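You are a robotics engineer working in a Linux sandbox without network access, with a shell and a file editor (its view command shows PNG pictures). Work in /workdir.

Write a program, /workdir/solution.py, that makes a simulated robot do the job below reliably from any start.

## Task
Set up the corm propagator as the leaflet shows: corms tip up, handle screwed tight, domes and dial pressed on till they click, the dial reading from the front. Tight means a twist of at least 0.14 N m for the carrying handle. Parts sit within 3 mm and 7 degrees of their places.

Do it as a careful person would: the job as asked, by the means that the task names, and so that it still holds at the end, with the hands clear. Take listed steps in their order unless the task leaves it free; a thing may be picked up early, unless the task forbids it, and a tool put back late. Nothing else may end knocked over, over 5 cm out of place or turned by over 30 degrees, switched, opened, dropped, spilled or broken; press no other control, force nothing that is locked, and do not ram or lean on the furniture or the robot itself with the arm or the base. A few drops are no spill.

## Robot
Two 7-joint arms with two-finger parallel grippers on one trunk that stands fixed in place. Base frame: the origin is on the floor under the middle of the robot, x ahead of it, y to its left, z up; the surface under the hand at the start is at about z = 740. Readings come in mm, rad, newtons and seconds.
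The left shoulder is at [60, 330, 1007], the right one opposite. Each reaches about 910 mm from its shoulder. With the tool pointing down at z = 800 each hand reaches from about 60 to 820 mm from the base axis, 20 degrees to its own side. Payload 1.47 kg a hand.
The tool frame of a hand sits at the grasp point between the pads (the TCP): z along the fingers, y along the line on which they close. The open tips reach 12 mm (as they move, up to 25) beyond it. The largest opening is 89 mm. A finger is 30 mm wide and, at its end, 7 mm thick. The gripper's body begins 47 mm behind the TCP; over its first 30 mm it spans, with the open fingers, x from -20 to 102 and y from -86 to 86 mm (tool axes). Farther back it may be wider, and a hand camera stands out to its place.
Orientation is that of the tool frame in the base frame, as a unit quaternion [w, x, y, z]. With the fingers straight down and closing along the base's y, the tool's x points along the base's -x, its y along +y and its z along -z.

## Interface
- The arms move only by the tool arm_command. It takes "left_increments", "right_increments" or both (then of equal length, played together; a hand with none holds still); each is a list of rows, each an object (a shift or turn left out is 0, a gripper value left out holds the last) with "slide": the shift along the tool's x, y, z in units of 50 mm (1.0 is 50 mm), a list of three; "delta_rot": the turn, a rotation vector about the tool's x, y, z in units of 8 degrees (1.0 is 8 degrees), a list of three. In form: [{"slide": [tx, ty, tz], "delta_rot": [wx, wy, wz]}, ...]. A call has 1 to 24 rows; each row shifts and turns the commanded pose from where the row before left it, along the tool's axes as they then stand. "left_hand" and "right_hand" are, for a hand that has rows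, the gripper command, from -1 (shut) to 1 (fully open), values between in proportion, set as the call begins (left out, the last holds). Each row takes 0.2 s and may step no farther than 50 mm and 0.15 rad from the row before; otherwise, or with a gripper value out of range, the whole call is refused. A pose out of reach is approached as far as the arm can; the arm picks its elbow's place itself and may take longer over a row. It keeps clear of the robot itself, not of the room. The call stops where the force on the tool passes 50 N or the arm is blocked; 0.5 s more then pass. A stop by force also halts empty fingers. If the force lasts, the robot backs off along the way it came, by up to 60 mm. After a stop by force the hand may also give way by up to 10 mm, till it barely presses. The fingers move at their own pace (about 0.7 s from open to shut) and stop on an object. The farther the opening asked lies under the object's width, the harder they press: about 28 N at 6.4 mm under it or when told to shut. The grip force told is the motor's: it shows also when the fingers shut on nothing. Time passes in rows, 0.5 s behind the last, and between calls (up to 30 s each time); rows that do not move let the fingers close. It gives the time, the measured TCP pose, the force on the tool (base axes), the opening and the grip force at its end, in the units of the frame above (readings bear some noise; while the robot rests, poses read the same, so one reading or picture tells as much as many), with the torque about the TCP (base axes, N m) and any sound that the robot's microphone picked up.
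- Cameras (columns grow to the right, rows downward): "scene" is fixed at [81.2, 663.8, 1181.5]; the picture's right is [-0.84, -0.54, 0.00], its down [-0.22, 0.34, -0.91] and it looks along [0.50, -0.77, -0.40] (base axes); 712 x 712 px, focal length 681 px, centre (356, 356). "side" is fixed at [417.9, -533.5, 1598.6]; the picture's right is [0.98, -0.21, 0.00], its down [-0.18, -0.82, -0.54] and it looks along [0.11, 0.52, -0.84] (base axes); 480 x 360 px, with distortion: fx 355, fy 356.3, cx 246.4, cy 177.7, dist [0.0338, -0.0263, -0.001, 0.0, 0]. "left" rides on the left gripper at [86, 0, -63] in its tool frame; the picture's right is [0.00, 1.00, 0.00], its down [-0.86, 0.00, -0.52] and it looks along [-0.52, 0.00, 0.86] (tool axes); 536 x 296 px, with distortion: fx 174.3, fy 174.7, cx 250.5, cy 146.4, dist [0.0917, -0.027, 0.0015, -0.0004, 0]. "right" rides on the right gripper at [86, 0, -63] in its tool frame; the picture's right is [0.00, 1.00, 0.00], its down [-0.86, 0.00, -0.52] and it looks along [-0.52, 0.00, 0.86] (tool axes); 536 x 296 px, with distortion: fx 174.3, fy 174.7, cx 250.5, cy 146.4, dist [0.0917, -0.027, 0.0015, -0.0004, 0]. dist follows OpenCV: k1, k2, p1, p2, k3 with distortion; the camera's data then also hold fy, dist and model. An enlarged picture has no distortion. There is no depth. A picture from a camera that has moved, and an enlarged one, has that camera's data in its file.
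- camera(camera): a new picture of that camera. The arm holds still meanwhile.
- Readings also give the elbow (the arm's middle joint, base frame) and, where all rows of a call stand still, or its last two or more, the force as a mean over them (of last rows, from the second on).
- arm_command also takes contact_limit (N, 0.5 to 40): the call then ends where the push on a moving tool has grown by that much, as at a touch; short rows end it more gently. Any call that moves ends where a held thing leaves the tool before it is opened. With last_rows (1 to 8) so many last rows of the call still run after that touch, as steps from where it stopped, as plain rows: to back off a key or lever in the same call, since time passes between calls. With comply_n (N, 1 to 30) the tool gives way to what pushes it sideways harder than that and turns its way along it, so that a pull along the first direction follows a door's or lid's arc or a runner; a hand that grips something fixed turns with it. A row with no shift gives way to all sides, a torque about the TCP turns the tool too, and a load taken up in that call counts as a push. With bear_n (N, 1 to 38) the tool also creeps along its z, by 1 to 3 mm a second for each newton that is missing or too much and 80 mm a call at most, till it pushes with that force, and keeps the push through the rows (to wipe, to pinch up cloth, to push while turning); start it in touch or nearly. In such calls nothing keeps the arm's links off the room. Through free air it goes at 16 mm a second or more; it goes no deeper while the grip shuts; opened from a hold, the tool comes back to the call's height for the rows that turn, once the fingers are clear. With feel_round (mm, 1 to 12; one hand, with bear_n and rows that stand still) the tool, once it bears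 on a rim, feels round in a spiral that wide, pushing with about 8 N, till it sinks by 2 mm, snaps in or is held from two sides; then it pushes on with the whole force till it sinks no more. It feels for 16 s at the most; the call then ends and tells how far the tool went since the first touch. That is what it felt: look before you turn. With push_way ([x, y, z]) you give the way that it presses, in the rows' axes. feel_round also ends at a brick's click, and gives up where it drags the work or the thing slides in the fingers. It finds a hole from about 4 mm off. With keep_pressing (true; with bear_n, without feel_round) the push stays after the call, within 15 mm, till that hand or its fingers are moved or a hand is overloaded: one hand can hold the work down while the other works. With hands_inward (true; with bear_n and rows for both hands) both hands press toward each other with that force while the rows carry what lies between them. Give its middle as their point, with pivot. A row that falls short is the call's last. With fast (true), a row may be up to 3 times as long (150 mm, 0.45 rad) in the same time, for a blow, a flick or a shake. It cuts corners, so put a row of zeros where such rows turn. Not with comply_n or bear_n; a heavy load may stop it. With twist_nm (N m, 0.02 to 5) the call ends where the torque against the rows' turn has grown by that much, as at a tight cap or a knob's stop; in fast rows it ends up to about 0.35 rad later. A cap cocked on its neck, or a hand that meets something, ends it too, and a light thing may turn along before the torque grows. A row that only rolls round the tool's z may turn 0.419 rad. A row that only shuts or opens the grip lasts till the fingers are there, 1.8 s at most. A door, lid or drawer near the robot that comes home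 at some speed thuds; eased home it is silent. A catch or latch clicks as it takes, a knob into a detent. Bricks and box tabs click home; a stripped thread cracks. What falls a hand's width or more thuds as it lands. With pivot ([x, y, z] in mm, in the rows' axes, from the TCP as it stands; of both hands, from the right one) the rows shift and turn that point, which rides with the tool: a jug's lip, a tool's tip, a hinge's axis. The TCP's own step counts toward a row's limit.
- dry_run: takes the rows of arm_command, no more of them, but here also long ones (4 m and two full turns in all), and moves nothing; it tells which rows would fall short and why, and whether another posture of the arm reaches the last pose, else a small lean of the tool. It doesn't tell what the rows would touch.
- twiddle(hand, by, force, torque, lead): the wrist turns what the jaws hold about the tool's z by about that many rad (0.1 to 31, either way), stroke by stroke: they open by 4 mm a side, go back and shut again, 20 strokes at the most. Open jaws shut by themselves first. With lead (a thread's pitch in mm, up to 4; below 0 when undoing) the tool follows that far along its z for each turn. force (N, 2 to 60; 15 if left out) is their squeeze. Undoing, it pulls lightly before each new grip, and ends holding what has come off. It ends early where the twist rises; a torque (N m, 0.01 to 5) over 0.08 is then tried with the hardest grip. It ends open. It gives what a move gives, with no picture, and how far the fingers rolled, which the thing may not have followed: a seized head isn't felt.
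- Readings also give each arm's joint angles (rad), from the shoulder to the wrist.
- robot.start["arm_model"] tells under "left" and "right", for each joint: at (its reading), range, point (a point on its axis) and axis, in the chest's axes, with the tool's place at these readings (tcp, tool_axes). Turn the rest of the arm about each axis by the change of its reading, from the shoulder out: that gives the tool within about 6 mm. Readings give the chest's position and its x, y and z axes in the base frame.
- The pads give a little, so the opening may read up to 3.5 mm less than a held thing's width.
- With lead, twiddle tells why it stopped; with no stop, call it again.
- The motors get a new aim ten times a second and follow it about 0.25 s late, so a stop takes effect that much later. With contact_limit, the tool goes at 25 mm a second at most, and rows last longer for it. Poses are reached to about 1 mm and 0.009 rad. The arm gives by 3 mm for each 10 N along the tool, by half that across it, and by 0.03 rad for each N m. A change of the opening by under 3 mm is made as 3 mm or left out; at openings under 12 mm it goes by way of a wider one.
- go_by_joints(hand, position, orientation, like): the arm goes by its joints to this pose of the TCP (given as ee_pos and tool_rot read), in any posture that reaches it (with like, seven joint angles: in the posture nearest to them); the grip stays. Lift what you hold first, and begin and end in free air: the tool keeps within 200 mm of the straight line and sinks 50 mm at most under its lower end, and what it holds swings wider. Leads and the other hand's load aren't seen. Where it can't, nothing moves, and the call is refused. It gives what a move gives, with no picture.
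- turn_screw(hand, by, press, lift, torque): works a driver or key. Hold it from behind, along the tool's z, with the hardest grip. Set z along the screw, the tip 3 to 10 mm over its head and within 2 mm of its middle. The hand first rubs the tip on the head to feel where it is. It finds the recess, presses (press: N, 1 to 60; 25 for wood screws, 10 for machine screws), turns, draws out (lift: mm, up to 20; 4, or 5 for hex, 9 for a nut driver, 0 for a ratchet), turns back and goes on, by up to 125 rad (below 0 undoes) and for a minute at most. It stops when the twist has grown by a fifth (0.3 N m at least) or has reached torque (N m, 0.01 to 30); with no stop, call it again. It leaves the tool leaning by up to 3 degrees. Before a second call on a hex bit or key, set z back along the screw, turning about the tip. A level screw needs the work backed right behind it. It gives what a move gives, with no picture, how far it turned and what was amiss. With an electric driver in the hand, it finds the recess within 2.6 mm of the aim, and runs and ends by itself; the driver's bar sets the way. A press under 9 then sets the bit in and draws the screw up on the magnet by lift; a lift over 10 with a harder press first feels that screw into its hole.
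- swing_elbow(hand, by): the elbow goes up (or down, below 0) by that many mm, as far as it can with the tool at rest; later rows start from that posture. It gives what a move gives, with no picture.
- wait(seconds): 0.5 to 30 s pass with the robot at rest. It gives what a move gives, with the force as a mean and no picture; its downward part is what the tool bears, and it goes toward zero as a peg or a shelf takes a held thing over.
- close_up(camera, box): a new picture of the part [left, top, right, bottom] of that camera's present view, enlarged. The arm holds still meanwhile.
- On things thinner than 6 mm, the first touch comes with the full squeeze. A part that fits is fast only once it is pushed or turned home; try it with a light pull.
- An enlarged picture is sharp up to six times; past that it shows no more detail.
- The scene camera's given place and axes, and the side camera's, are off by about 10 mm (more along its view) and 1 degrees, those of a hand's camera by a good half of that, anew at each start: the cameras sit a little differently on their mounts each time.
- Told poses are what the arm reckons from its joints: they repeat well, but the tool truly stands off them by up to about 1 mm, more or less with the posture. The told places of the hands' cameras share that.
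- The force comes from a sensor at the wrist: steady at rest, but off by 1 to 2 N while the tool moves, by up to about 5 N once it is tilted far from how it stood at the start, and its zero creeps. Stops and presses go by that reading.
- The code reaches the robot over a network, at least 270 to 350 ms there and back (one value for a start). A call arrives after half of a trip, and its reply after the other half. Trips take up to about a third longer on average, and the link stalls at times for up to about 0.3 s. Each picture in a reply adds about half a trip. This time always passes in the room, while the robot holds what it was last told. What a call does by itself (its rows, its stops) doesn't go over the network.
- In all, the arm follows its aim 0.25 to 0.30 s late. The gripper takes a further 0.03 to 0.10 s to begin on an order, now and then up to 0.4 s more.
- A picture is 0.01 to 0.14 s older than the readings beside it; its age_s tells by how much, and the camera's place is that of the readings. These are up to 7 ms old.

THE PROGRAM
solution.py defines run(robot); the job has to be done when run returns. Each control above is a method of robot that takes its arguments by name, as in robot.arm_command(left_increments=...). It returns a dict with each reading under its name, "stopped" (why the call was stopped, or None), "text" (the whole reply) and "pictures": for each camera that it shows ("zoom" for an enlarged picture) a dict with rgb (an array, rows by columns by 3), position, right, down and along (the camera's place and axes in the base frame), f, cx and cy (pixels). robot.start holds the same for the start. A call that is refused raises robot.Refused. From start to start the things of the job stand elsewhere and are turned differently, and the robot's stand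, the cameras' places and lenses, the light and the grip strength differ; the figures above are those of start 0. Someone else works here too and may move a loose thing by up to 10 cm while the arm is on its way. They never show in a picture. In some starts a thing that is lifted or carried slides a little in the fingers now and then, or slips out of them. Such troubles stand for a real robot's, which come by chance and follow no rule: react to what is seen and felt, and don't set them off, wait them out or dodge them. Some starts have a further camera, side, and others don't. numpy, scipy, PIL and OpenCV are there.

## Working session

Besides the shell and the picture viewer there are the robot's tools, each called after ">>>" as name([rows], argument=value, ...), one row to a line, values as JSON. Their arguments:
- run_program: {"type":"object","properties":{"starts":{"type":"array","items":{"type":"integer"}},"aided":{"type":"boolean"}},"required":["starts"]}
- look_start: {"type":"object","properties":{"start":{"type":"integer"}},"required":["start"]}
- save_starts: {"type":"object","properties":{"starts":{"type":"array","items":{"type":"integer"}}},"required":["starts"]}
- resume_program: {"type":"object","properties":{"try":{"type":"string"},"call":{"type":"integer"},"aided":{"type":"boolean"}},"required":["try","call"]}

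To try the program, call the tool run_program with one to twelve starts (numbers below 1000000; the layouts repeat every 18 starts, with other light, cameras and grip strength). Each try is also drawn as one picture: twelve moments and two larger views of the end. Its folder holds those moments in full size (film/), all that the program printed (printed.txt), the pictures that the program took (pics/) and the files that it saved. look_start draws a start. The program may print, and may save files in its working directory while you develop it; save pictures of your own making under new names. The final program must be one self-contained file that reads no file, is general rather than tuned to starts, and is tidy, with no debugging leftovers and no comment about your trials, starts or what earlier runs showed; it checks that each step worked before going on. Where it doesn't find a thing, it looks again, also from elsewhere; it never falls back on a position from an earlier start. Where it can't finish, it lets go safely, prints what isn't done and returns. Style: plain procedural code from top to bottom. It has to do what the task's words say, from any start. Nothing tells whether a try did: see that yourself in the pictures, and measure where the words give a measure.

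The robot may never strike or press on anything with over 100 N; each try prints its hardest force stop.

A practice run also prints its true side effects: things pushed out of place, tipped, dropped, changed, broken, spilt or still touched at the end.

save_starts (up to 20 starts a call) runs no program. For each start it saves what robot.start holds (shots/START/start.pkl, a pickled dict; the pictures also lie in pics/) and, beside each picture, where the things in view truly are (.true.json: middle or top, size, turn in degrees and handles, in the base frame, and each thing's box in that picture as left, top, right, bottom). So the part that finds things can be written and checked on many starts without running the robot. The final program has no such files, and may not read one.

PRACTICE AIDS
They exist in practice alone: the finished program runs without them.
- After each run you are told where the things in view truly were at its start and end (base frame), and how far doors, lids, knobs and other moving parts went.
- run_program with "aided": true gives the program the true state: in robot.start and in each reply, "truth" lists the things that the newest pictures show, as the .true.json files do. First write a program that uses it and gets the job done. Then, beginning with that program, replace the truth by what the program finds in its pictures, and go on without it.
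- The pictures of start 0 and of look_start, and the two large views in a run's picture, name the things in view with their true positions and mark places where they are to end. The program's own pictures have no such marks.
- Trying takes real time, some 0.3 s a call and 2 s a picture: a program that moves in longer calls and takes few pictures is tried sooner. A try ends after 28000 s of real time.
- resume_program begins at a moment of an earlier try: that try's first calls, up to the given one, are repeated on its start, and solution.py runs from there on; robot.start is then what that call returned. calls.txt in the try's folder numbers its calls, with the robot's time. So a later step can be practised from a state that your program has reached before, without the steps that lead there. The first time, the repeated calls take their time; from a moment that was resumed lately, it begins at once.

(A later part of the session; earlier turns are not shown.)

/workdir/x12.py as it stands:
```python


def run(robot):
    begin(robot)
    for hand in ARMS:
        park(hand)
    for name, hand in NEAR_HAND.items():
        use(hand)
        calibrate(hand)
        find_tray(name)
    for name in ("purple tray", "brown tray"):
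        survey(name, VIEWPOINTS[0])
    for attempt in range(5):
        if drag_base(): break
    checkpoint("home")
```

>>> run_program(starts=[22,10])

```text
start 22: the program crashed; ended at 63 s after 30 calls; force stops 0; side effects: none; picture: runs/022_start22/film.png
truly, at the start (base frame, mm): propagator base middle [740.0, -29.0, 756.0], turned -90.0 degrees; green cup middle [674.0, 311.0, 762.0], turned -87.0 degrees; dark corm middle [581.0, 338.0, 761.0], turned -87.0 degrees; black corm label middle [560.0, -235.0, 769.0], turned -90.0 degrees; green cup middle [679.0, 221.0, 762.0], turned -87.0 degrees; pale corm middle [584.0, 286.0, 761.0], turned -87.0 degrees; white corm label middle [603.0, -235.0, 769.0], turned -90.0 degrees; green cup middle [757.0, 315.0, 762.0], turned -87.0 degrees; dark corm middle [590.0, 183.0, 761.0], turned -87.0 degrees; black corm label middle [560.0, -300.0, 769.0], turned -90.0 degrees; green cup middle [762.0, 226.0, 762.0], turned -87.0 degrees; pale corm middle [587.0, 235.0, 761.0], turned -87.0 degrees; white corm label middle [603.0, -300.0, 769.0], turned -90.0 degrees; clear dome middle [677.0, -265.0, 770.0], turned -90.0 degrees; clear dome middle [677.0, -355.0, 770.0], turned -90.0 degrees; clear dome middle [760.0, -265.0, 770.0], turned -90.0 degrees
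truly, at the end (base frame, mm): propagator base middle [740.0, -29.0, 756.0], turned -90.0 degrees; green cup middle [674.0, 311.0, 762.0], turned -87.0 degrees; dark corm middle [581.0, 338.0, 761.0], turned -87.0 degrees; black corm label middle [560.0, -235.0, 769.0], turned -90.0 degrees; green cup middle [679.0, 221.0, 762.0], turned -87.0 degrees; pale corm middle [584.0, 286.0, 761.0], turned -87.0 degrees; white corm label middle [603.0, -235.0, 769.0], turned -90.0 degrees; green cup middle [757.0, 315.0, 762.0], turned -87.0 degrees; dark corm middle [590.0, 183.0, 761.0], turned -87.0 degrees; black corm label middle [560.0, -300.0, 769.0], turned -90.0 degrees; green cup middle [762.0, 226.0, 762.0], turned -87.0 degrees; pale corm middle [587.0, 235.0, 761.0], turned -87.0 degrees; white corm label middle [603.0, -300.0, 769.0], turned -90.0 degrees; clear dome middle [677.0, -265.0, 770.0], turned -90.0 degrees; clear dome middle [677.0, -355.0, 770.0], turned -90.0 degrees; clear dome middle [760.0, -265.0, 770.0], turned -90.0 degrees
left mount [ 89.9   -7.12 -69.41] 1.00
spot [(0.78, 0.7), (0.61, 0.34), (0.55, 0.34)] base [755.31, -31.81, 740.66] yaw -90.06 lean 0.00 match 0.70/640
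left mount [ 89.51  -7.7  -69.82] 1.00
left mount [ 89.49  -7.79 -69.87] 1.00
left mount [ 89.47  -7.77 -69.83] 1.00
cal base [754.7, -29.09, 740.58] yaw -90.09 lean 0.00 match 0.98/640
brown tray tray [663.7, 262.62, 740.0] yaw 3.46 lean 0.00 match 0.89/118 0.7158595 492.5491029547994
right mount [ 95.43  -3.01 -56.26] 0.66
right mount [ 98.77  -6.13 -62.75] 0.58
right mount [100.31  -7.38 -62.2 ] 0.66
right mount [100.51  -3.47 -56.06] 0.65
Traceback (most recent call last):
  File "solution.py", line 972, in run
    calibrate(hand)
    ~~~~~~~~~^^^^^^
  File "solution.py", line 818, in calibrate
    raise RuntimeError("the base wasn't found, or the %s camera couldn't be set by it" % hand)
RuntimeError: the base wasn't found, or the right camera couldn't be set by it

start 10: the program ran to its end; ended at 137 s after 61 calls; force stops 0; side effects: none; picture: runs/022_start10/film.png
truly, at the start (base frame, mm): propagator base middle [630.0, 9.0, 756.0], turned 87.0 degrees; green cup middle [623.0, 360.0, 762.0], turned -94.0 degrees; dark corm middle [533.0, 399.0, 761.0], turned -94.0 degrees; black corm label middle [510.0, -185.0, 769.0], turned -90.0 degrees; green cup middle [617.0, 270.0, 762.0], turned -94.0 degrees; pale corm middle [530.0, 347.0, 761.0], turned -94.0 degrees; white corm label middle [553.0, -185.0, 769.0], turned -90.0 degrees; green cup middle [705.0, 354.0, 762.0], turned -94.0 degrees; dark corm middle [523.0, 243.0, 761.0], turned -94.0 degrees; black corm label middle [510.0, -250.0, 769.0], turned -90.0 degrees; green cup middle [700.0, 264.0, 762.0], turned -94.0 degrees; pale corm middle [526.0, 295.0, 761.0], turned -94.0 degrees; white corm label middle [553.0, -250.0, 769.0], turned -90.0 degrees; clear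 dome middle [627.0, -215.0, 770.0], turned -90.0 degrees; clear dome middle [627.0, -305.0, 770.0], turned -90.0 degrees; clear dome middle [710.0, -215.0, 770.0], turned -90.0 degrees
truly, at the end (base frame, mm): propagator base middle [518.0, 0.0, 756.0], turned -89.0 degrees; green cup middle [625.0, 364.0, 762.0], turned -94.0 degrees; dark corm middle [535.0, 403.0, 761.0], turned -94.0 degrees; black corm label middle [510.0, -185.0, 769.0], turned -90.0 degrees; green cup middle [618.0, 274.0, 762.0], turned -94.0 degrees; pale corm middle [532.0, 352.0, 761.0], turned -94.0 degrees; white corm label middle [553.0, -185.0, 769.0], turned -90.0 degrees; green cup middle [708.0, 358.0, 762.0], turned -94.0 degrees; dark corm middle [525.0, 248.0, 761.0], turned -94.0 degrees; black corm label middle [510.0, -250.0, 769.0], turned -90.0 degrees; green cup middle [701.0, 268.0, 762.0], turned -94.0 degrees; pale corm middle [528.0, 300.0, 761.0], turned -94.0 degrees; white corm label middle [553.0, -250.0, 769.0], turned -90.0 degrees; clear dome middle [627.0, -215.0, 770.0], turned -90.0 degrees; clear dome middle [627.0, -305.0, 770.0], turned -90.0 degrees; clear dome middle [710.0, -215.0, 770.0], turned -90.0 degrees
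2 [653.2, -92.5, 828.9] e [0.8, -0.8, -0.0] yaw -92.6 F [-0.1, 0.1, 0.1] T [-0.02, 0.0, 0.0] gap 25.6 0.0 j3,7 -0.646 -1.421  []
see base [614.68, 9.75, 738.92] yaw 87.37 lean 0.02 match 0.97/290 moved [-0.3 -0.3  0.1]
   slot shut 69.6 [652.4, -92.7, 784.0] e [0.3, -0.6, 0.1] yaw -92.6 F [0.9, 0.2, 0.1] T [-0.02, -0.06, -0.01] gap 10.8 28.3 j3,7 -0.604 -1.436  []
   dragged 80.1 [490.8, 98.7, 783.7] e [2.2, -1.1, -0.2] yaw -270.0 F [1.8, 1.0, 0.4] T [0.0, -0.03, 0.43] gap 12.3 28.2 j3,7 -1.058 1.817  []
   travel 85.3 [490.6, 98.7, 1000.0] e [2.0, -1.1, 0.0] yaw -270.0 F [0.2, 0.0, 0.3] T [0.01, 0.04, -0.01] gap 26.4 0.0 j3,7 -1.243 1.96  []
   travel 95.2 [474.3, -17.5, 999.4] e [1.6, -1.8, -0.6] yaw 15.0 F [0.0, 0.1, 0.4] T [-0.01, 0.01, -0.01] gap 88.8 0.0 j3,7 -0.571 -2.77  []
refind base [532.33, -1.1, 737.69] yaw -90.21 lean 0.00 match 0.35/640
spot [(0.84, 0.89), (0.45, 0.42), (0.44, 0.4)] base [541.2, 1.51, 739.35] yaw -84.61 lean 0.00 match 0.89/640
base from [ 5.263e+02  1.000e-01 -8.460e+01] to [ 5.156e+02 -2.000e-01 -9.000e+01] 3
drag 3 left [-100.  -42.   16.] 0 0
   travel 98.6 [474.3, -17.0, 1009.4] e [1.6, -1.3, -0.6] yaw 15.0 F [-0.1, 0.2, 0.4] T [-0.02, 0.0, -0.01] gap 88.8 0.0 j3,7 -0.567 -2.766  []
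   travel 102.0 [341.5, -431.1, 1009.5] e [1.5, -1.1, -0.5] yaw -50.0 F [0.3, 0.6, 0.3] T [-0.08, 0.04, -0.01] gap 88.8 0.0 j3,7 -0.691 -2.087  []
   travel 110.4 [490.4, 96.7, 1009.6] e [0.4, -0.4, -0.4] yaw 275.4 F [0.0, 0.1, 0.6] T [-0.01, -0.02, 0.01] gap 25.6 0.1 j3,7 0.274 2.169  []
   travel 112.7 [490.0, 97.1, 828.5] e [0.0, -0.0, -0.4] yaw 275.4 F [-0.3, -0.1, 0.3] T [0.01, -0.07, 0.0] gap 25.6 0.1 j3,7 0.25 2.229  []
see base [541.86, 1.26, 739.25] yaw -84.83 lean 0.04 match 0.89/390 moved [ 0.7 -0.3 -0.1]
   slot shut 119.5 [491.3, 97.3, 783.6] e [0.3, 0.2, -0.3] yaw 275.2 F [-0.5, -0.2, 0.7] T [0.26, -0.01, 0.05] gap 10.8 28.4 j3,7 0.227 2.251  []
   dragged 121.2 [489.4, 100.0, 783.8] e [0.8, 0.2, -0.1] yaw 270.0 F [1.4, 0.9, 0.4] T [0.04, -0.04, 0.27] gap 11.2 27.7 j3,7 0.237 2.176  []
   travel 126.4 [488.4, 100.0, 999.1] e [-0.2, 0.2, -0.9] yaw 270.0 F [0.0, -0.2, 0.4] T [0.03, -0.02, 0.01] gap 26.0 0.1 j3,7 0.265 2.068  []
   travel 136.3 [473.1, 15.3, 999.7] e [0.4, -0.1, -0.3] yaw -15.1 F [-0.2, -0.1, 0.5] T [0.01, -0.03, 0.01] gap 88.8 0.1 j3,7 0.546 -2.688  []
refind base [532.44, 0.81, 739.28] yaw -89.29 lean 0.00 match 0.98/640
base from [517.4   0.6 -89.3] to [ 5.156e+02 -2.000e-01 -9.000e+01] 2
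CHECKPOINT home 136.3
```

```bash
cd /workdir && ls && cat mk.sh && wc -l p*.py dbg.py dev.py x12.py && cat p1_shapes.py p2_fit.py
```

```text
__pycache__
c0L.npy
c0R.npy
dbg.py
dev.py
fitbase.py
fitfing.py
geo.py
lib0.py
lib1.py
mk.sh
mont.py
p1_shapes.py
p2_fit.py
p2b_find.py
p3_move.py
p4_plan.py
p5_look.py
p6_base.py
pics
runs
sheet.py
shots
solution.py
start0
tv.py
v
vis0.py
x1.py
x10.py
x11.py
x12.py
x2.py
x3.py
x4.py
x5.py
x6.py
x7.py
x8.py
x9.py
xlib.py
cat p1_shapes.py p2_fit.py p2b_find.py dbg.py p3_move.py p4_plan.py p5_look.py p6_base.py $@ > solution.py; python3 -m py_compile solution.py
  223 p1_shapes.py
  128 p2_fit.py
   93 p2b_find.py
  135 p3_move.py
  128 p4_plan.py
  127 p5_look.py
   92 p6_base.py
   37 dbg.py
   59 dev.py
   15 x12.py
 1037 total
import numpy as np
import cv2
from scipy import ndimage
from scipy.spatial.transform import Rotation as Rot

UP = np.array([0.0, 0.0, 1.0])
SIDE = {"left": 1, "right": -1}
OPEN = 88.8
TABLE = 740.0

# ---------------------------------------------------------------- shapes
# All sizes are in mm. A thing's origin is the middle of its foot; that of the base lies under
# its stud, with x to the right and y to the back. Round parts are given as (height, radius).
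PROFILES = {
    "cup": [(0, 19.5), (36, 23.5)],
    "corm": [(0, 6), (2, 8), (19, 8), (25, 5.8), (27, 3), (34, 0.6)],
    "dome": [(0, 26.8), (5.4, 26.8), (5.5, 23.5), (36.3, 22), (39.8, 19), (40, 7), (50.5, 7), (52, 5.8)],
    "dial": [(0, 17), (16, 17), (17.3, 15.5)],
    "handle": [(0, 7.5), (13.5, 7.5), (18, 4.75), (93, 4.75), (96, 15), (110.5, 15), (114.7, 11)],
}
CORNERS = [(-1, -1), (1, -1), (-1, 1), (1, 1)]
PLATE = 16.0
RINGS = [np.array([45.0 * i, 42.0 * j, PLATE]) for i, j in CORNERS]
SLOTS = [np.array([100.0 * i, 42.0 * j, PLATE]) for i, j in CORNERS]
DIAL_RING = np.array([0.0, -90.0, PLATE])
TRAY = (144.0, 123.0)


def turn(degrees):
    c, s = np.cos(np.radians(degrees)), np.sin(np.radians(degrees))
    return np.array([[c, -s, 0], [s, c, 0], [0, 0, 1.0]])


def unit(v):
    return v / (np.linalg.norm(v, axis=-1, keepdims=True) + 1e-12)


def wrap(degrees):
    return (degrees + 180) % 360 - 180


def yaw_of(R):
    return np.degrees(np.arctan2(R[1, 0], R[0, 0]))


def lean_of(R):
    return np.degrees(np.arccos(np.clip(R[2, 2], -1, 1)))


def to_world(frame, P):
    return np.asarray(P, float) @ frame["R"].T + frame["p"]


def to_local(frame, P):
    return (np.asarray(P, float) - frame["p"]) @ frame["R"]


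def tip_z(gap):
    """How far the fingertips reach beyond the TCP at this opening."""
    return np.sqrt(55.0 ** 2 - (35.5 - (OPEN - gap) / 2) ** 2) - 30.0


def box_distance(P, middle, half):
    d = np.abs(P - middle) - half
    return np.linalg.norm(np.maximum(d, 0), axis=-1) + np.minimum(d.max(-1), 0)


def round_distance(P, profile):
    z, r = np.array(profile, float).T
    side = np.hypot(P[..., 0], P[..., 1]) - np.interp(P[..., 2], z, r)
    d = np.stack([side, np.maximum(z[0] - P[..., 2], P[..., 2] - z[-1])], -1)
    return np.linalg.norm(np.maximum(d, 0), axis=-1) + np.minimum(d.max(-1), 0)


def hand_boxes(gap):
    """The gripper as boxes (middle, half sizes) in the tool frame."""
    tip, y = tip_z(gap), gap / 2
    knuckle = 51 + 0.42 * gap
    boxes = [((0, 0, -62), (24, 50, 15)), ((0, 0, -150), (37, 50, 73)),
             ((-44, 0, -99), (12, 18, 20)), ((90, 0, -80), (16, 13, 18)), ((56, 0, -108), (22, 6, 18))]
    for s in (-1, 1):
        boxes += [((0, s * (y + 3.5), tip - 20), (16, 3.5, 20)),
                  ((0, s * (y + 10), tip - 27), (10, 3.5, 17)),
                  ((0, s * (y + 10), tip - 50), (15, 11, 10)),
                  ((0, s * (y + knuckle) / 2, tip - 66), (8, (knuckle - y) / 2, 16))]
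    return [(np.array(m, float), np.array(h, float)) for m, h in boxes]


def distance(thing, P):
    """Rough signed distance of world points from a thing."""
    Q, kind = to_local(thing, P), thing["kind"]
    if kind == "hand":
        parts = [box_distance(Q, m, h) for m, h in hand_boxes(thing["gap"])]
    elif kind == "tray":
        parts = [box_distance(Q, (0, 0, 7), TRAY + (7,))]
    elif kind == "label":
        parts = [box_distance(Q, (0, 0, 13), (6, 1.5, 13)), box_distance(Q, (0, 0, 38), (16, 1.5, 12))]
    elif kind == "base":
        parts = [box_distance(Q, (0, -15, 8), (120, 97.5, 8)), round_distance(Q, [(16, 4), (26.5, 4), (28, 2.7)])]
        parts += [box_distance(Q, s + (0, 0, 8), (10.2, 5.6, 8)) for s in SLOTS]
        for c, inner, outer, top in [(c, 22.5, 25.5, 11) for c in RINGS] + [(DIAL_RING, 18.2, 20.5, 6)]:
            wall = round_distance(Q - c, [(0, outer), (top, outer)])
            parts.append(np.maximum(wall, inner - np.hypot(Q[..., 0] - c[0], Q[..., 1] - c[1])))
    else:
        parts = [round_distance(Q, PROFILES[kind])]
    return np.min(parts, axis=0)


# An outline is an array of edge samples: point, direction of the edge, way to its brighter side.
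def circle(middle, radius, bright=0, count=48):
    a = np.arange(count) * 2 * np.pi / count
    out = np.c_[np.cos(a), np.sin(a), 0 * a]
    return np.c_[np.add(middle, radius * out), np.cross(UP, out), out * bright]


def line(a, b, bright=(0, 0, 0), step=2.0):
    a, b = np.array(a, float), np.array(b, float)
    count = max(2, int(np.linalg.norm(b - a) / step))
    s = (np.arange(count)[:, None] + 0.5) / count
    return np.c_[a + s * (b - a), np.tile(unit(b - a), (count, 1)), np.tile(bright, (count, 1))]


def rectangle(middle, hx, hy, bright=0, cut=1.0, step=2.0):
    sides = []
    for s in (-1, 1):
        sides.append(line((cut - hx, s * hy, 0), (hx - cut, s * hy, 0), (0, s * bright, 0), step))
        sides.append(line((s * hx, cut - hy, 0), (s * hx, hy - cut, 0), (s * bright, 0, 0), step))
    sides = np.vstack(sides)
    sides[:, :3] += middle
    return sides


def flanks(eye, low, high, step=2.0):
    """The two silhouette lines of a cone between two (height, radius) pairs."""
    (z0, r0), (z1, r1) = low, high
    ratio = (r0 + (r1 - r0) * (eye[2] - z0) / (z1 - z0)) / max(np.hypot(eye[0], eye[1]), 1e-6)
    if abs(ratio) > 0.9:
        return np.zeros((0, 9))
    lines = []
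    for s in (-1, 1):
        a = np.arctan2(eye[1], eye[0]) + s * np.arccos(ratio)
        out = np.array([np.cos(a), np.sin(a), 0])
        lines.append(line(r0 * out + z0 * UP, r1 * out + z1 * UP, step=step))
    return np.vstack(lines)


def outline(thing, eye):
    """The edges of a thing in its own frame, for an eye at that place."""
    kind = thing["kind"]
    if kind == "hand":
        tip, y, edges = tip_z(thing["gap"]), thing["gap"] / 2, []
        for s in (-1, 1):
            edges += [line((15.3, s * (y + 7.2), tip - 13), (15.3, s * (y + 7.2), tip - 3), (0, s, 0), 1),
                      line((15.3, s * (y + 2.5), tip - 1.5), (15.3, s * (y + 6), tip - 1.5), UP, 0.4),
                      line((-12, s * y, tip - 0.7), (12, s * y, tip - 0.7), UP),
                      line((-15, s * y, tip - 25), (-15, s * y, tip - 6), (-1, 0, 0))]
    elif kind == "tray":
        edges = [rectangle(15 * UP, *TRAY, cut=15, step=8)]
    elif kind == "base":
        edges = [circle(DIAL_RING + 6 * UP, 20.5, -1), circle(DIAL_RING + 5.3 * UP, 17.4, 1)]
        if thing.get("rough"):
            edges += [rectangle((0, -15, 15), 120, 97.5, cut=8, step=3)]
        for ring, slot in zip(RINGS, SLOTS):
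            edges += [circle(ring + 11 * UP, 25.5, -1), circle(ring + 9.8 * UP, 21.25, 1),
                      rectangle(slot + 16.1 * UP, 10.25, 5.6, -1), rectangle(slot + 14.7 * UP, 6.5, 1.87, 1)]
    elif kind == "label":
        edges = []
        for y in (-1.5, 1.5):
            edges += [line((-15, y, 50), (15, y, 50))]
            for s in (-1, 1):
                edges += [line((s * 16, y, 27), (s * 16, y, 49)), line((s * 7, y, 26), (s * 15, y, 26)),
                          line((s * 6, y, 1), (s * 6, y, 25)), line((s * 0.5, y, 0), (s * 5.5, y, 0))]
        edges += [line((s * 16, -1, z), (s * 16, 1, z), step=0.5) for s in (-1, 1) for z in (26, 50)]
        edges += [line((s * 6, -1, 0), (s * 6, 1, 0), step=0.5) for s in (-1, 1)]
    else:
        shape = PROFILES[kind]
        edges = [flanks(eye, a, b) for a, b in zip(shape, shape[1:]) if b[0] - a[0] > 3]
        rims = {"cup": [(0.8, 19.6, 0), (36, 23.45, 0), (34, 19.9, -1), (31, 8.9, 1)],
                "corm": [(2, 8, 0), (27, 3, 0)],
                "dome": [(5.4, 26.8, 0), (36.3, 22, 0), (40.3, 7, -1), (50.5, 7, -1)],
                "dial": [(0, 17, 0), (16, 16.9, 0), (17.3, 14.8, -1)],
                "handle": [(0, 7.5, 0), (96, 14.9, 0), (110.5, 14.9, 0), (114.7, 11, 0)]}[kind]
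        edges += [circle(z * UP, r, bright, int(16 + 2 * r)) for z, r, bright in rims]
    return np.vstack(edges)


def disc(z, radius, count=8):
    return circle(z * UP, radius, count=count)[:, :3]


BRIM = rectangle(10 * UP, TRAY[0] - 14, TRAY[1] - 14, step=25)[:, :3]
PLAQUE = [(x, 0, z) for x in (-13, 0, 13) for z in (29, 47)]
SPROUT = [("green", True, disc(31, 0.7)), ("green", False, disc(31, 9))]
HOLDER = [("wood", True, [(x, y, 10) for x in (-9, 9) for y in (-4, 4)]), ("wood", False, [(-20, 0, 10), (20, 0, 10)])]
# Where a thing shows (or doesn't show) a colour.
MARKS = {
    "brown tray": [("brown", True, BRIM)],
    "purple tray": [("purple", True, BRIM)],
    "base": [("pale", True, disc(16, 78, 16))],
    "cup": [("green", True, disc(35, 22, 12)), ("pale", True, disc(34, 15))],
    "dark corm": SPROUT + [("dark", True, disc(16, 4.5))],
    "pale corm": SPROUT + [("dark", False, disc(16, 4.5)), ("wood", True, disc(16, 4.5))],
    "dome": [("pale", True, disc(52, 3.5)), ("green", False, disc(36, 21)), ("wood", False, disc(38, 15))],
    "dial": [("pale", True, disc(17.3, 11.5)), ("pale", False, disc(17.3, 20))],
    "handle": [("wood", True, np.r_[disc(114, 7), disc(103, 9)])],
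    "black label": HOLDER + [("dark", True, PLAQUE)],
    "white label": HOLDER + [("pale", True, PLAQUE)],
}
# Upright cylinders (x, y, top, radius) that a thing fits in.
COLUMNS = {
    "cup": [(0, 0, 36, 23.5)],
    "corm": [(0, 0, 25, 8), (0, 0, 34, 3)],
    "dome": [(0, 0, 6, 27), (0, 0, 40, 23.5), (0, 0, 52, 7)],
    "dial": [(0, 0, 17.3, 17)],
    "handle": [(0, 0, 115, 15)],
    "label": [(x, 0, 50, 3) for x in range(-14, 15, 7)] + [(-5, 0, 16, 9), (5, 0, 16, 9)],
    "tray": [(x, y, 15, 3) for x, y, _ in rectangle(0, TRAY[0] - 3, TRAY[1] - 3, step=12)[:, :3]],
    "base": [(0, 0, 28, 4), (0, -90, 22, 20.5)] + [(x, y, 27, 25.5) for x, y, _ in RINGS]
            + [(x + shift, y, 32, 7.5) for x, y, _ in SLOTS for shift in (-5, 5)],
}
# How a thing is held: height of the fingertips over its foot, its width there, opening on the way to it.
GRIPS = {"handle": (92.5, 29.6, 48), "dial": (8.5, 33.6, 46), "cup": (22, 46.1, 62), "corm": (12.5, 15.7, 28),
         "dome": (42, 14.1, 28), "label": (34, 2.9, 16), "slot": (3, 11.2, 26)}


# ---------------------------------------------------------------- pictures
def make_view(picture):
    left, _, right = np.linalg.svd(np.c_[picture["right"], picture["down"], picture["along"]])
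    return {"p": np.array(picture["position"], float), "R": left @ right, "rgb": picture["rgb"],
            "f": picture["f"], "fy": picture.get("fy", picture["f"]), "cx": picture["cx"],
            "cy": picture["cy"], "dist": picture.get("dist", np.zeros(5)), "hands": [], "white": np.ones(3)}


def project(view, P):
    c = to_local(view, P)
    z = np.maximum(c[..., 2], 1.0)
    x, y = c[..., 0] / z, c[..., 1] / z
    if np.any(view["dist"]):
        k1, k2, p1, p2, k3 = view["dist"]
        r2 = np.minimum(x * x + y * y, 3.2)
        gain = 1 + r2 * (k1 + r2 * (k2 + r2 * k3))
        x, y = (x * gain + 2 * p1 * x * y + p2 * (r2 + 2 * x * x),
                y * gain + p1 * (r2 + 2 * y * y) + 2 * p2 * x * y)
    return np.stack([view["cx"] + view["f"] * x, view["cy"] + view["fy"] * y], -1)


def in_picture(view, uv, border=3):
    height, width = view["rgb"].shape[:2]
    return (uv.min(-1) > border) & (uv[..., 0] < width - 1 - border) & (uv[..., 1] < height - 1 - border)


def hidden(view, P, things, margin, start=0.0):
    """Which points have one of the things between them and the camera."""
    steps = start + np.r_[np.arange(0, 12, 1.5), np.arange(12, 130, 4.0)]
    way = view["p"] - P
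    steps = np.minimum(steps, np.linalg.norm(way, axis=1)[:, None] - 45)
    ray = P[:, None] + unit(way)[:, None] * steps[..., None]
    result = np.zeros(len(P), bool)
    for thing in things:
        reach = {"base": 170, "hand": 130, "handle": 120}.get(thing["kind"], 60)
        near = np.linalg.norm(ray - thing["p"], axis=-1) < reach
        blocked = np.zeros(near.shape, bool)
        blocked[near] = distance(thing, ray[near]) < margin
        result |= blocked.any(1)
    return result


def visible_edges(view, thing, others, clip=True):
    E = outline(thing, to_local(thing, view["p"]))
    E = np.c_[to_world(thing, E[:, :3]), E[:, 3:6] @ thing["R"].T, E[:, 6:] @ thing["R"].T]
    E = E[in_picture(view, project(view, E[:, :3]))] if clip else E
    if thing["kind"] == "hand" or not len(E):
        return E
    keep = ~hidden(view, E[:, :3], view["hands"] + list(others), 0.8)
    if thing["kind"] == "dome":
        keep &= ~((to_local(thing, E[:, :3])[:, 2] > 40) & hidden(view, E[:, :3], [thing], -0.3, 1.5))
    elif thing["kind"] == "cup":
        inner = np.hypot(*to_local(thing, E[:, :3])[:, :2].T) < 20.4
        high = to_local(thing, E[:, :3])[:, 2] > 25
        ray = unit(to_local(thing, view["p"]) - to_local(thing, E[:, :3]))
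        rise = (36 - to_local(thing, E[:, :3])[:, 2]) / np.maximum(ray[:, 2], 0.05)
        mouth = np.hypot(*(to_local(thing, E[:, :3]) + ray * rise[:, None])[:, :2].T)
        keep &= np.where(inner & high, mouth < 21.4, ~hidden(view, E[:, :3], [thing], -0.3, 1.5))
    elif thing["kind"] not in ("base", "tray"):
        keep &= ~hidden(view, E[:, :3], [thing], -0.2, 1.0)
    return E[keep]


def find_edges(view, E, reach):
    """The nearest clear edge in the picture across each sample: place, normal, weight, px per mm."""
    P = E[:, :3]
    uv = project(view, P)
    along = unit(project(view, P + 0.2 * E[:, 3:6]) - uv)
    normal = np.c_[along[:, 1], -along[:, 0]]
    normal[((project(view, P + 0.2 * E[:, 6:]) - uv) * normal).sum(1) < 0] *= -1
    scale = view["f"] / to_local(view, P)[:, 2]
    span = np.maximum(reach * scale, 2.0)
    blur = max(0.7, np.median(span) / 10)
    image = cv2.GaussianBlur(view["rgb"].astype(np.float32), (0, 0), blur)
    ticks = np.linspace(-1, 1, 31)
    profile = 0
    for k in (-1.5, 0, 1.5):
        q = uv[:, None] + (ticks * span[:, None])[..., None] * normal[:, None] + k * along[:, None]
        q = q.astype(np.float32)
        profile = profile + cv2.remap(image, q[..., 0], q[..., 1], cv2.INTER_CUBIC,
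                                      borderMode=cv2.BORDER_REPLICATE) / 3
    slope = (profile[:, 2:] - profile[:, :-2]) / (span[:, None, None] * 2 / 15) * 2.5 * np.hypot(blur, 1)
    step = np.where(E[:, 6:].any(1)[:, None], slope.mean(2), np.sqrt((slope ** 2).mean(2)))
    peak = (step[:, 1:-1] >= step[:, 2:]) & (step[:, 1:-1] >= step[:, :-2])
    score = peak * np.sqrt(np.maximum(step[:, 1:-1], 0)) * np.exp(-ticks[2:-2] ** 2)
    i, rows = score.argmax(1) + 1, np.arange(len(P))
    a, b, c = step[rows, i - 1], step[rows, i], step[rows, i + 1]
    shift = (ticks[i + 1] + np.clip(0.5 * (a - c) / (a - 2 * b + c - 1e-9), -1, 1) / 15) * span
    found = uv + shift[:, None] * normal
    weight = np.clip((b - 3) / 10, 0, 1) * (score.max(1) > 0) * in_picture(view, found)
    return found, normal, weight, scale


def fit(thing, views, spread, reaches=(3, 2, 1.2, 0.8), others=(), axes=np.eye(3), pivot=None):
    """Moves a copy of the thing till its edges match the pictures. spread is the leeway along and
    about the axes, in mm and degrees. The copy's 'match' is the share of its edges that were found."""
    pivot = thing["p"] if pivot is None else pivot
    spread = np.r_[spread[:3], np.radians(spread[3:])]
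    free = np.flatnonzero(spread)

    def posed(x):
        R = Rot.from_rotvec(axes @ (x * spread)[3:]).as_matrix()
        return dict(thing, p=pivot + R @ (thing["p"] - pivot) + axes @ (x * spread)[:3], R=R @ thing["R"])

    def misfit(x):
        moved = posed(x)
        return np.concatenate([((project(view, to_world(moved, P)) - found) * normal).sum(1) / scale
                               for view, P, found, normal, _, scale in seen])

    x, error, weight, scale = np.zeros(6), np.zeros(0), np.zeros(0), np.ones(0)
    for reach in reaches:
        seen, moved = [], posed(x)
        for view in views:
            E = visible_edges(view, moved, others)
            if len(E):
                seen.append((view, to_local(moved, E[:, :3])) + find_edges(view, E, reach))
        if not seen:
            return dict(thing, match=0.0, count=0)
        weight, scale = (np.concatenate([s[k] for s in seen]) for k in (4, 5))
        for _ in range(4):
            error = misfit(x)
            J = np.array([(misfit(x + 1e-3 * np.eye(6)[k]) - error) / 1e-3 for k in free]).T.reshape(len(error), -1)
            w = weight / (1 + (error / (0.25 * reach)) ** 2) / 0.5 ** 2
            x[free] -= np.linalg.solve(J.T @ (J * w[:, None]) + np.eye(len(free)), J.T @ (w * error) + x[free])
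    good = weight * (np.abs(misfit(x)) < np.maximum(0.5, 0.8 / scale))
    return dict(posed(x), match=float(good.mean()), count=len(good))
```

```bash
cd /workdir && cat p2b_find.py p3_move.py
```

```text
# ---------------------------------------------------------------- finding things
def ramp(value, low, high):
    return np.clip((value - low) / (high - low), 0, 1)


def evidence(view, slack):
    """Pictures that tell how clear an edge of each of eight directions is within 'slack' pixels,
    and how well each pixel fits a few colours."""
    rgb = cv2.GaussianBlur(view["rgb"].astype(np.float32), (0, 0), 0.8)
    image = cv2.GaussianBlur(np.log(rgb + 12), (0, 0), max(0.7, slack / 3))
    dv, du = np.gradient(image, axis=(0, 1))
    across = [np.sqrt(((du * np.cos(a) + dv * np.sin(a)) ** 2).mean(2)) for a in np.arange(8) * np.pi / 8]
    disc = cv2.getStructuringElement(cv2.MORPH_ELLIPSE, (2 * round(slack) + 1,) * 2)
    edges = []
    for k in range(8):
        clear = ramp((across[k] - 1.5 * across[k - 4]) * max(1.5, slack / 2), 0.01, 0.06).astype(np.float32)
        edges.append((cv2.dilate(clear, disc) + cv2.GaussianBlur(clear, (0, 0), slack / 2)) / 2)
    red, green, blue = np.moveaxis((rgb + 1) / view["white"], 2, 0)
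    light = np.maximum(red, np.maximum(green, blue))
    light /= np.median(light)
    tint = np.stack([np.log(red / green), np.log(green / blue)], -1)
    colours = {"green": ramp(green / np.maximum(red, blue), 0.96, 1.12),
               "pale": ramp(np.linalg.norm(tint, axis=-1), 0.32, 0.2) * ramp(light, 0.7, 0.95),
               "dark": ramp(light, 0.75, 0.5),
               "wood": ramp(tint[..., 1], 0.1, 0.22) * ramp(tint[..., 0], 0.0, 0.1),
               "brown": ramp(np.linalg.norm(tint - (0.15, 0.1), axis=-1), 0.14, 0.07),
               "purple": ramp(tint[..., 1], -0.15, -0.28)}
    return np.array(edges), colours


def sample(image, uv, layer=None):
    height, width = image.shape[-2:]
    u, v = np.rint(uv[..., 0]).astype(int), np.rint(uv[..., 1]).astype(int)
    inside = (u >= 0) & (v >= 0) & (u < width) & (v < height)
    u, v = u * inside, v * inside
    return (image[v, u] if layer is None else image[layer, v, u]) * inside


def search(view, name, middle, half, step, turns, count):
    """The best few places for a thing on a grid round 'middle', going by its edges and colours."""
    kind = name.split()[-1]
    edges, colours = evidence(view, max(1.0, 0.6 * step * view["f"] / np.linalg.norm(view["p"] - middle)))
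    xs, ys = (np.arange(-h, h + 1, step) for h in half)
    grid = middle + np.stack(np.broadcast_arrays(xs[:, None], ys[None], 0.0), -1).reshape(-1, 3)
    facing = np.zeros(len(grid))
    if kind in PROFILES:
        facing = np.angle(((grid - view["p"]) @ (1, 1j, 0)) / ((middle - view["p"]) @ (1, 1j, 0)))
    spin = Rot.from_rotvec(facing[:, None] * UP).as_matrix().transpose(0, 2, 1)
    scores = []
    for R in turns:
        thing = {"kind": kind, "p": middle, "R": R, "rough": True}
        E = visible_edges(dict(view, hands=[]), thing, [], clip=False)
        E = E[::max(1, len(E) // 70)]
        uv = project(view, grid[:, None] + (E[:, :3] - middle) @ spin)
        way = project(view, grid[:, None] + (E[:, :3] + E[:, 3:6] - middle) @ spin) - uv
        layer = np.rint(np.arctan2(-way[..., 0], way[..., 1]) * 8 / np.pi).astype(int) % 8
        score = sample(edges, uv, layer).mean(1)
        for colour, wanted, P in MARKS[name]:
            share = sample(colours[colour], project(view, grid[:, None] + np.dot(P, R.T) @ spin)).mean(1)
            score *= 0.2 + 0.8 * (share if wanted else 1 - share)
        scores.append(score)
    best, which = np.max(scores, 0), np.argmax(scores, 0)
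    found = []
    for _ in range(count):
        i = best.argmax()
        found.append({"name": name, "kind": kind, "p": grid[i], "R": turns[which[i]], "score": best[i]})
        best = best * (np.linalg.norm(grid - grid[i], axis=1) > 20)
    return found


def needle_yaw(view, dial):
    """Which way the dial is turned; its red needle stands 45 degrees to the right of the face's top."""
    angles = np.arange(0, 360, 2.0)
    spokes = np.array([[turn(a) @ (r, 0, 0) for r in np.arange(3, 10.5, 0.5)] for a in angles])
    uv = project(view, dial["p"] + 17.4 * dial["R"][:, 2] + spokes)
    red, green, blue = (sample(view["rgb"][..., k], uv) / view["white"][k] + 1 for k in range(3))
    redness = np.log(2 * red / (green + blue)).mean(1)
    redness = np.maximum(redness - (np.median(redness) + redness.max()) / 2, 0)
    return np.degrees(np.angle(redness @ np.exp(1j * np.radians(angles)))) - 45, redness.max()


def table_edge(view, tray):
    """The x of the table's front edge: the first clear change of colour before the tray."""
    front = to_world(tray, [(-TRAY[0], -TRAY[1], 0), (-TRAY[0], TRAY[1], 0)])[:, 0].min()
    xs = front - np.arange(10, 80.0)
    strip = np.stack(np.broadcast_arrays(xs[:, None], tray["p"][1] + np.arange(-100, 100, 4), TABLE), -1)
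    uv = project(view, strip)
    colour = np.log(np.median([sample(view["rgb"][..., k], uv) for k in range(3)], 2) + 5.0)
    tint = ndimage.gaussian_filter1d(colour - colour.mean(0), 2, order=1)
    change = np.linalg.norm(tint, axis=0) * in_picture(view, uv).all(1)
    return xs[change.argmax()] if change.max() > 0.012 else front - 20


# ---------------------------------------------------------------- arms
STATE = {"trays": {}, "loose": {}, "seated": []}
ARMS = {"left": {}, "right": {}}


def orient(yaw, tilt):
    """Tool pointing down, its camera side turned away from 'yaw', its fingers leant toward it by 'tilt'."""
    return Rot.from_euler("ZY", [yaw, -tilt], degrees=True).as_matrix() @ np.diag([-1.0, 1.0, -1.0])


def shoulder(hand):
    return np.array([60.0, 330.0 * SIDE[hand], 1007.0])


def heading(hand, p):
    return np.degrees(np.arctan2(p[1] - shoulder(hand)[1], p[0] - shoulder(hand)[0]))


def wrist_yaw(hand, p, yaw):
    """The same yaw, give or take whole turns, as the wrist would reach it at p."""
    middle = heading(hand, p) + 180 * SIDE[hand]
    return middle + wrap(yaw - middle)


def stretch(hand, p, R):
    """How far upper arm and forearm have to span for this pose; they can span 648 mm."""
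    way = shoulder(hand) - p + 269 * R[:, 2]
    along = way @ R[:, 2]
    return np.hypot(along, np.linalg.norm(way - along * R[:, 2]) - 76)


def within_reach(hand, p, R, span=635):
    p = np.array(p, float)
    for _ in range(200):
        if stretch(hand, p, R) > span:
            p[:2] += 2 * unit((shoulder(hand) - p)[:2])
    return p


def note(reply):
    for hand, arm in ARMS.items():
        w, x, y, z = reply[hand + "_tool_rot"]
        arm.update(p=np.array(reply[hand + "_ee_pos"], float), R=Rot.from_quat([x, y, z, w]).as_matrix(),
                   gap=reply[hand + "_finger_gap"], force=np.array(reply[hand + "_ft_force"], float),
                   joints=reply[hand + "_joint angles"])
    STATE["reply"] = reply
    return reply


def take_aim_from_reading(hand):
    arm = ARMS[hand]
    yaw = np.degrees(np.arctan2(-arm["R"][0, 1], arm["R"][1, 1]))
    rough = heading(hand, arm["p"]) + SIDE[hand] * (np.degrees(arm["joints"][6]) + 180)
    rough = arm.get("yaw", rough) if abs(wrap(yaw - arm.get("yaw", yaw))) < 5 else rough
    z = turn(-yaw) @ arm["R"][:, 2]
    arm.update(aim=arm["p"].copy(), aim_R=arm["R"].copy(), yaw=rough + wrap(yaw - rough),
               tilt=np.degrees(np.arctan2(z[0], -z[2])))


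def follow(hand, poses, gap=None, still=2, **options):
    """Leads the hand through (position, yaw, tilt) poses, a row each."""
    arm = ARMS[hand]
    rows, at, R = [], arm["aim"], arm["aim_R"]
    for p, yaw, tilt in poses:
        rows.append({"slide": ((p - at) @ R / 50).tolist(),
                     "delta_rot": (Rot.from_matrix(R.T @ orient(yaw, tilt)).as_rotvec(degrees=True) / 8).tolist()})
        at, R = p, orient(yaw, tilt)
    rows += [{}] * still
    if gap is not None:
        options[hand + "_hand"] = float(np.clip(2 * gap / OPEN - 1, -1, 1))
    for first in range(0, len(rows), 24):
        reply = note(STATE["robot"].arm_command(**{hand + "_increments": rows[first:first + 24]}, **options))
        if reply["stopped"] or "out of reach" in reply["text"] or "bear_n" in options:
            take_aim_from_reading(hand)
            return reply
    arm.update(aim=at, aim_R=R, yaw=yaw, tilt=tilt)
    return reply


def move(hand, p=None, yaw=None, tilt=None, gap=None, step=45.0, **options):
    """Goes straight to a pose; what is left out stays as it is."""
    arm = ARMS[hand]
    start = np.r_[arm["aim"], arm["yaw"], arm["tilt"]]
    end = np.r_[start[:3] if p is None else p, start[3] if yaw is None else yaw, start[4] if tilt is None else tilt]
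    count = int(max(1, np.ceil(np.linalg.norm((end - start)[:3]) / step), np.ceil(np.linalg.norm((end - start)[3:]) / 7.5)))
    return follow(hand, [(q[:3], q[3], q[4]) for q in np.linspace(start, end, count + 1)[1:]], gap, **options)


def settle(hand, p, within=0.4):
    """Goes to p and trims the aim till the measured pose is there."""
    arm, p = ARMS[hand], np.array(p, float)
    move(hand, p)
    for attempt in range(4):
        miss = p - arm["p"]
        if np.linalg.norm(miss * (1, 1, 0.5)) < within + 0.1 * attempt:
            break
        arm["aim"] = p - miss * (1.0 if attempt == 0 else 0.7)
        move(hand, p)


def tool(hand):
    return {"kind": "hand", "p": ARMS[hand]["p"], "R": ARMS[hand]["R"], "gap": ARMS[hand]["gap"]}


def hand_view(hand, view):
    """A view from a hand's camera, set where the calibration says the camera really sits."""
    arm = ARMS[hand]
    return dict(view, p=to_world(arm, arm["mount"]["p"]), R=arm["R"] @ arm["mount"]["R"],
                hands=[tool(hand)], white=arm["white"])


def ball(p, size):
    return p + size / 2 * unit(np.indices((3, 3, 3)).reshape(3, -1).T - 1.0)


def look(hand, P):
    """An enlarged picture that takes in these points."""
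    lens = hand_view(hand, ARMS[hand]["lens"])
    frame = np.array(lens["rgb"].shape[1::-1])
    uv = np.clip(project(lens, P), 0, frame)
    half = frame * np.clip((np.ptp(uv, axis=0) / frame).max(), 1 / 6, 0.98) / 2
    middle = np.clip((uv.min(0) + uv.max(0)) / 2, half, frame - half)
    reply = STATE["robot"].close_up(camera=hand, box=np.r_[middle - half, middle + half].tolist())
    return hand_view(hand, make_view(reply["pictures"]["zoom"]))


def begin(robot):
    STATE["robot"] = robot
    note(robot.start)
    for hand, arm in ARMS.items():
        take_aim_from_reading(hand)
        lens = make_view(robot.start["pictures"][hand])
        arm.update(lens=lens, white=np.ones(3), mount={"p": to_local(arm, lens["p"]), "R": arm["R"].T @ lens["R"]})
```

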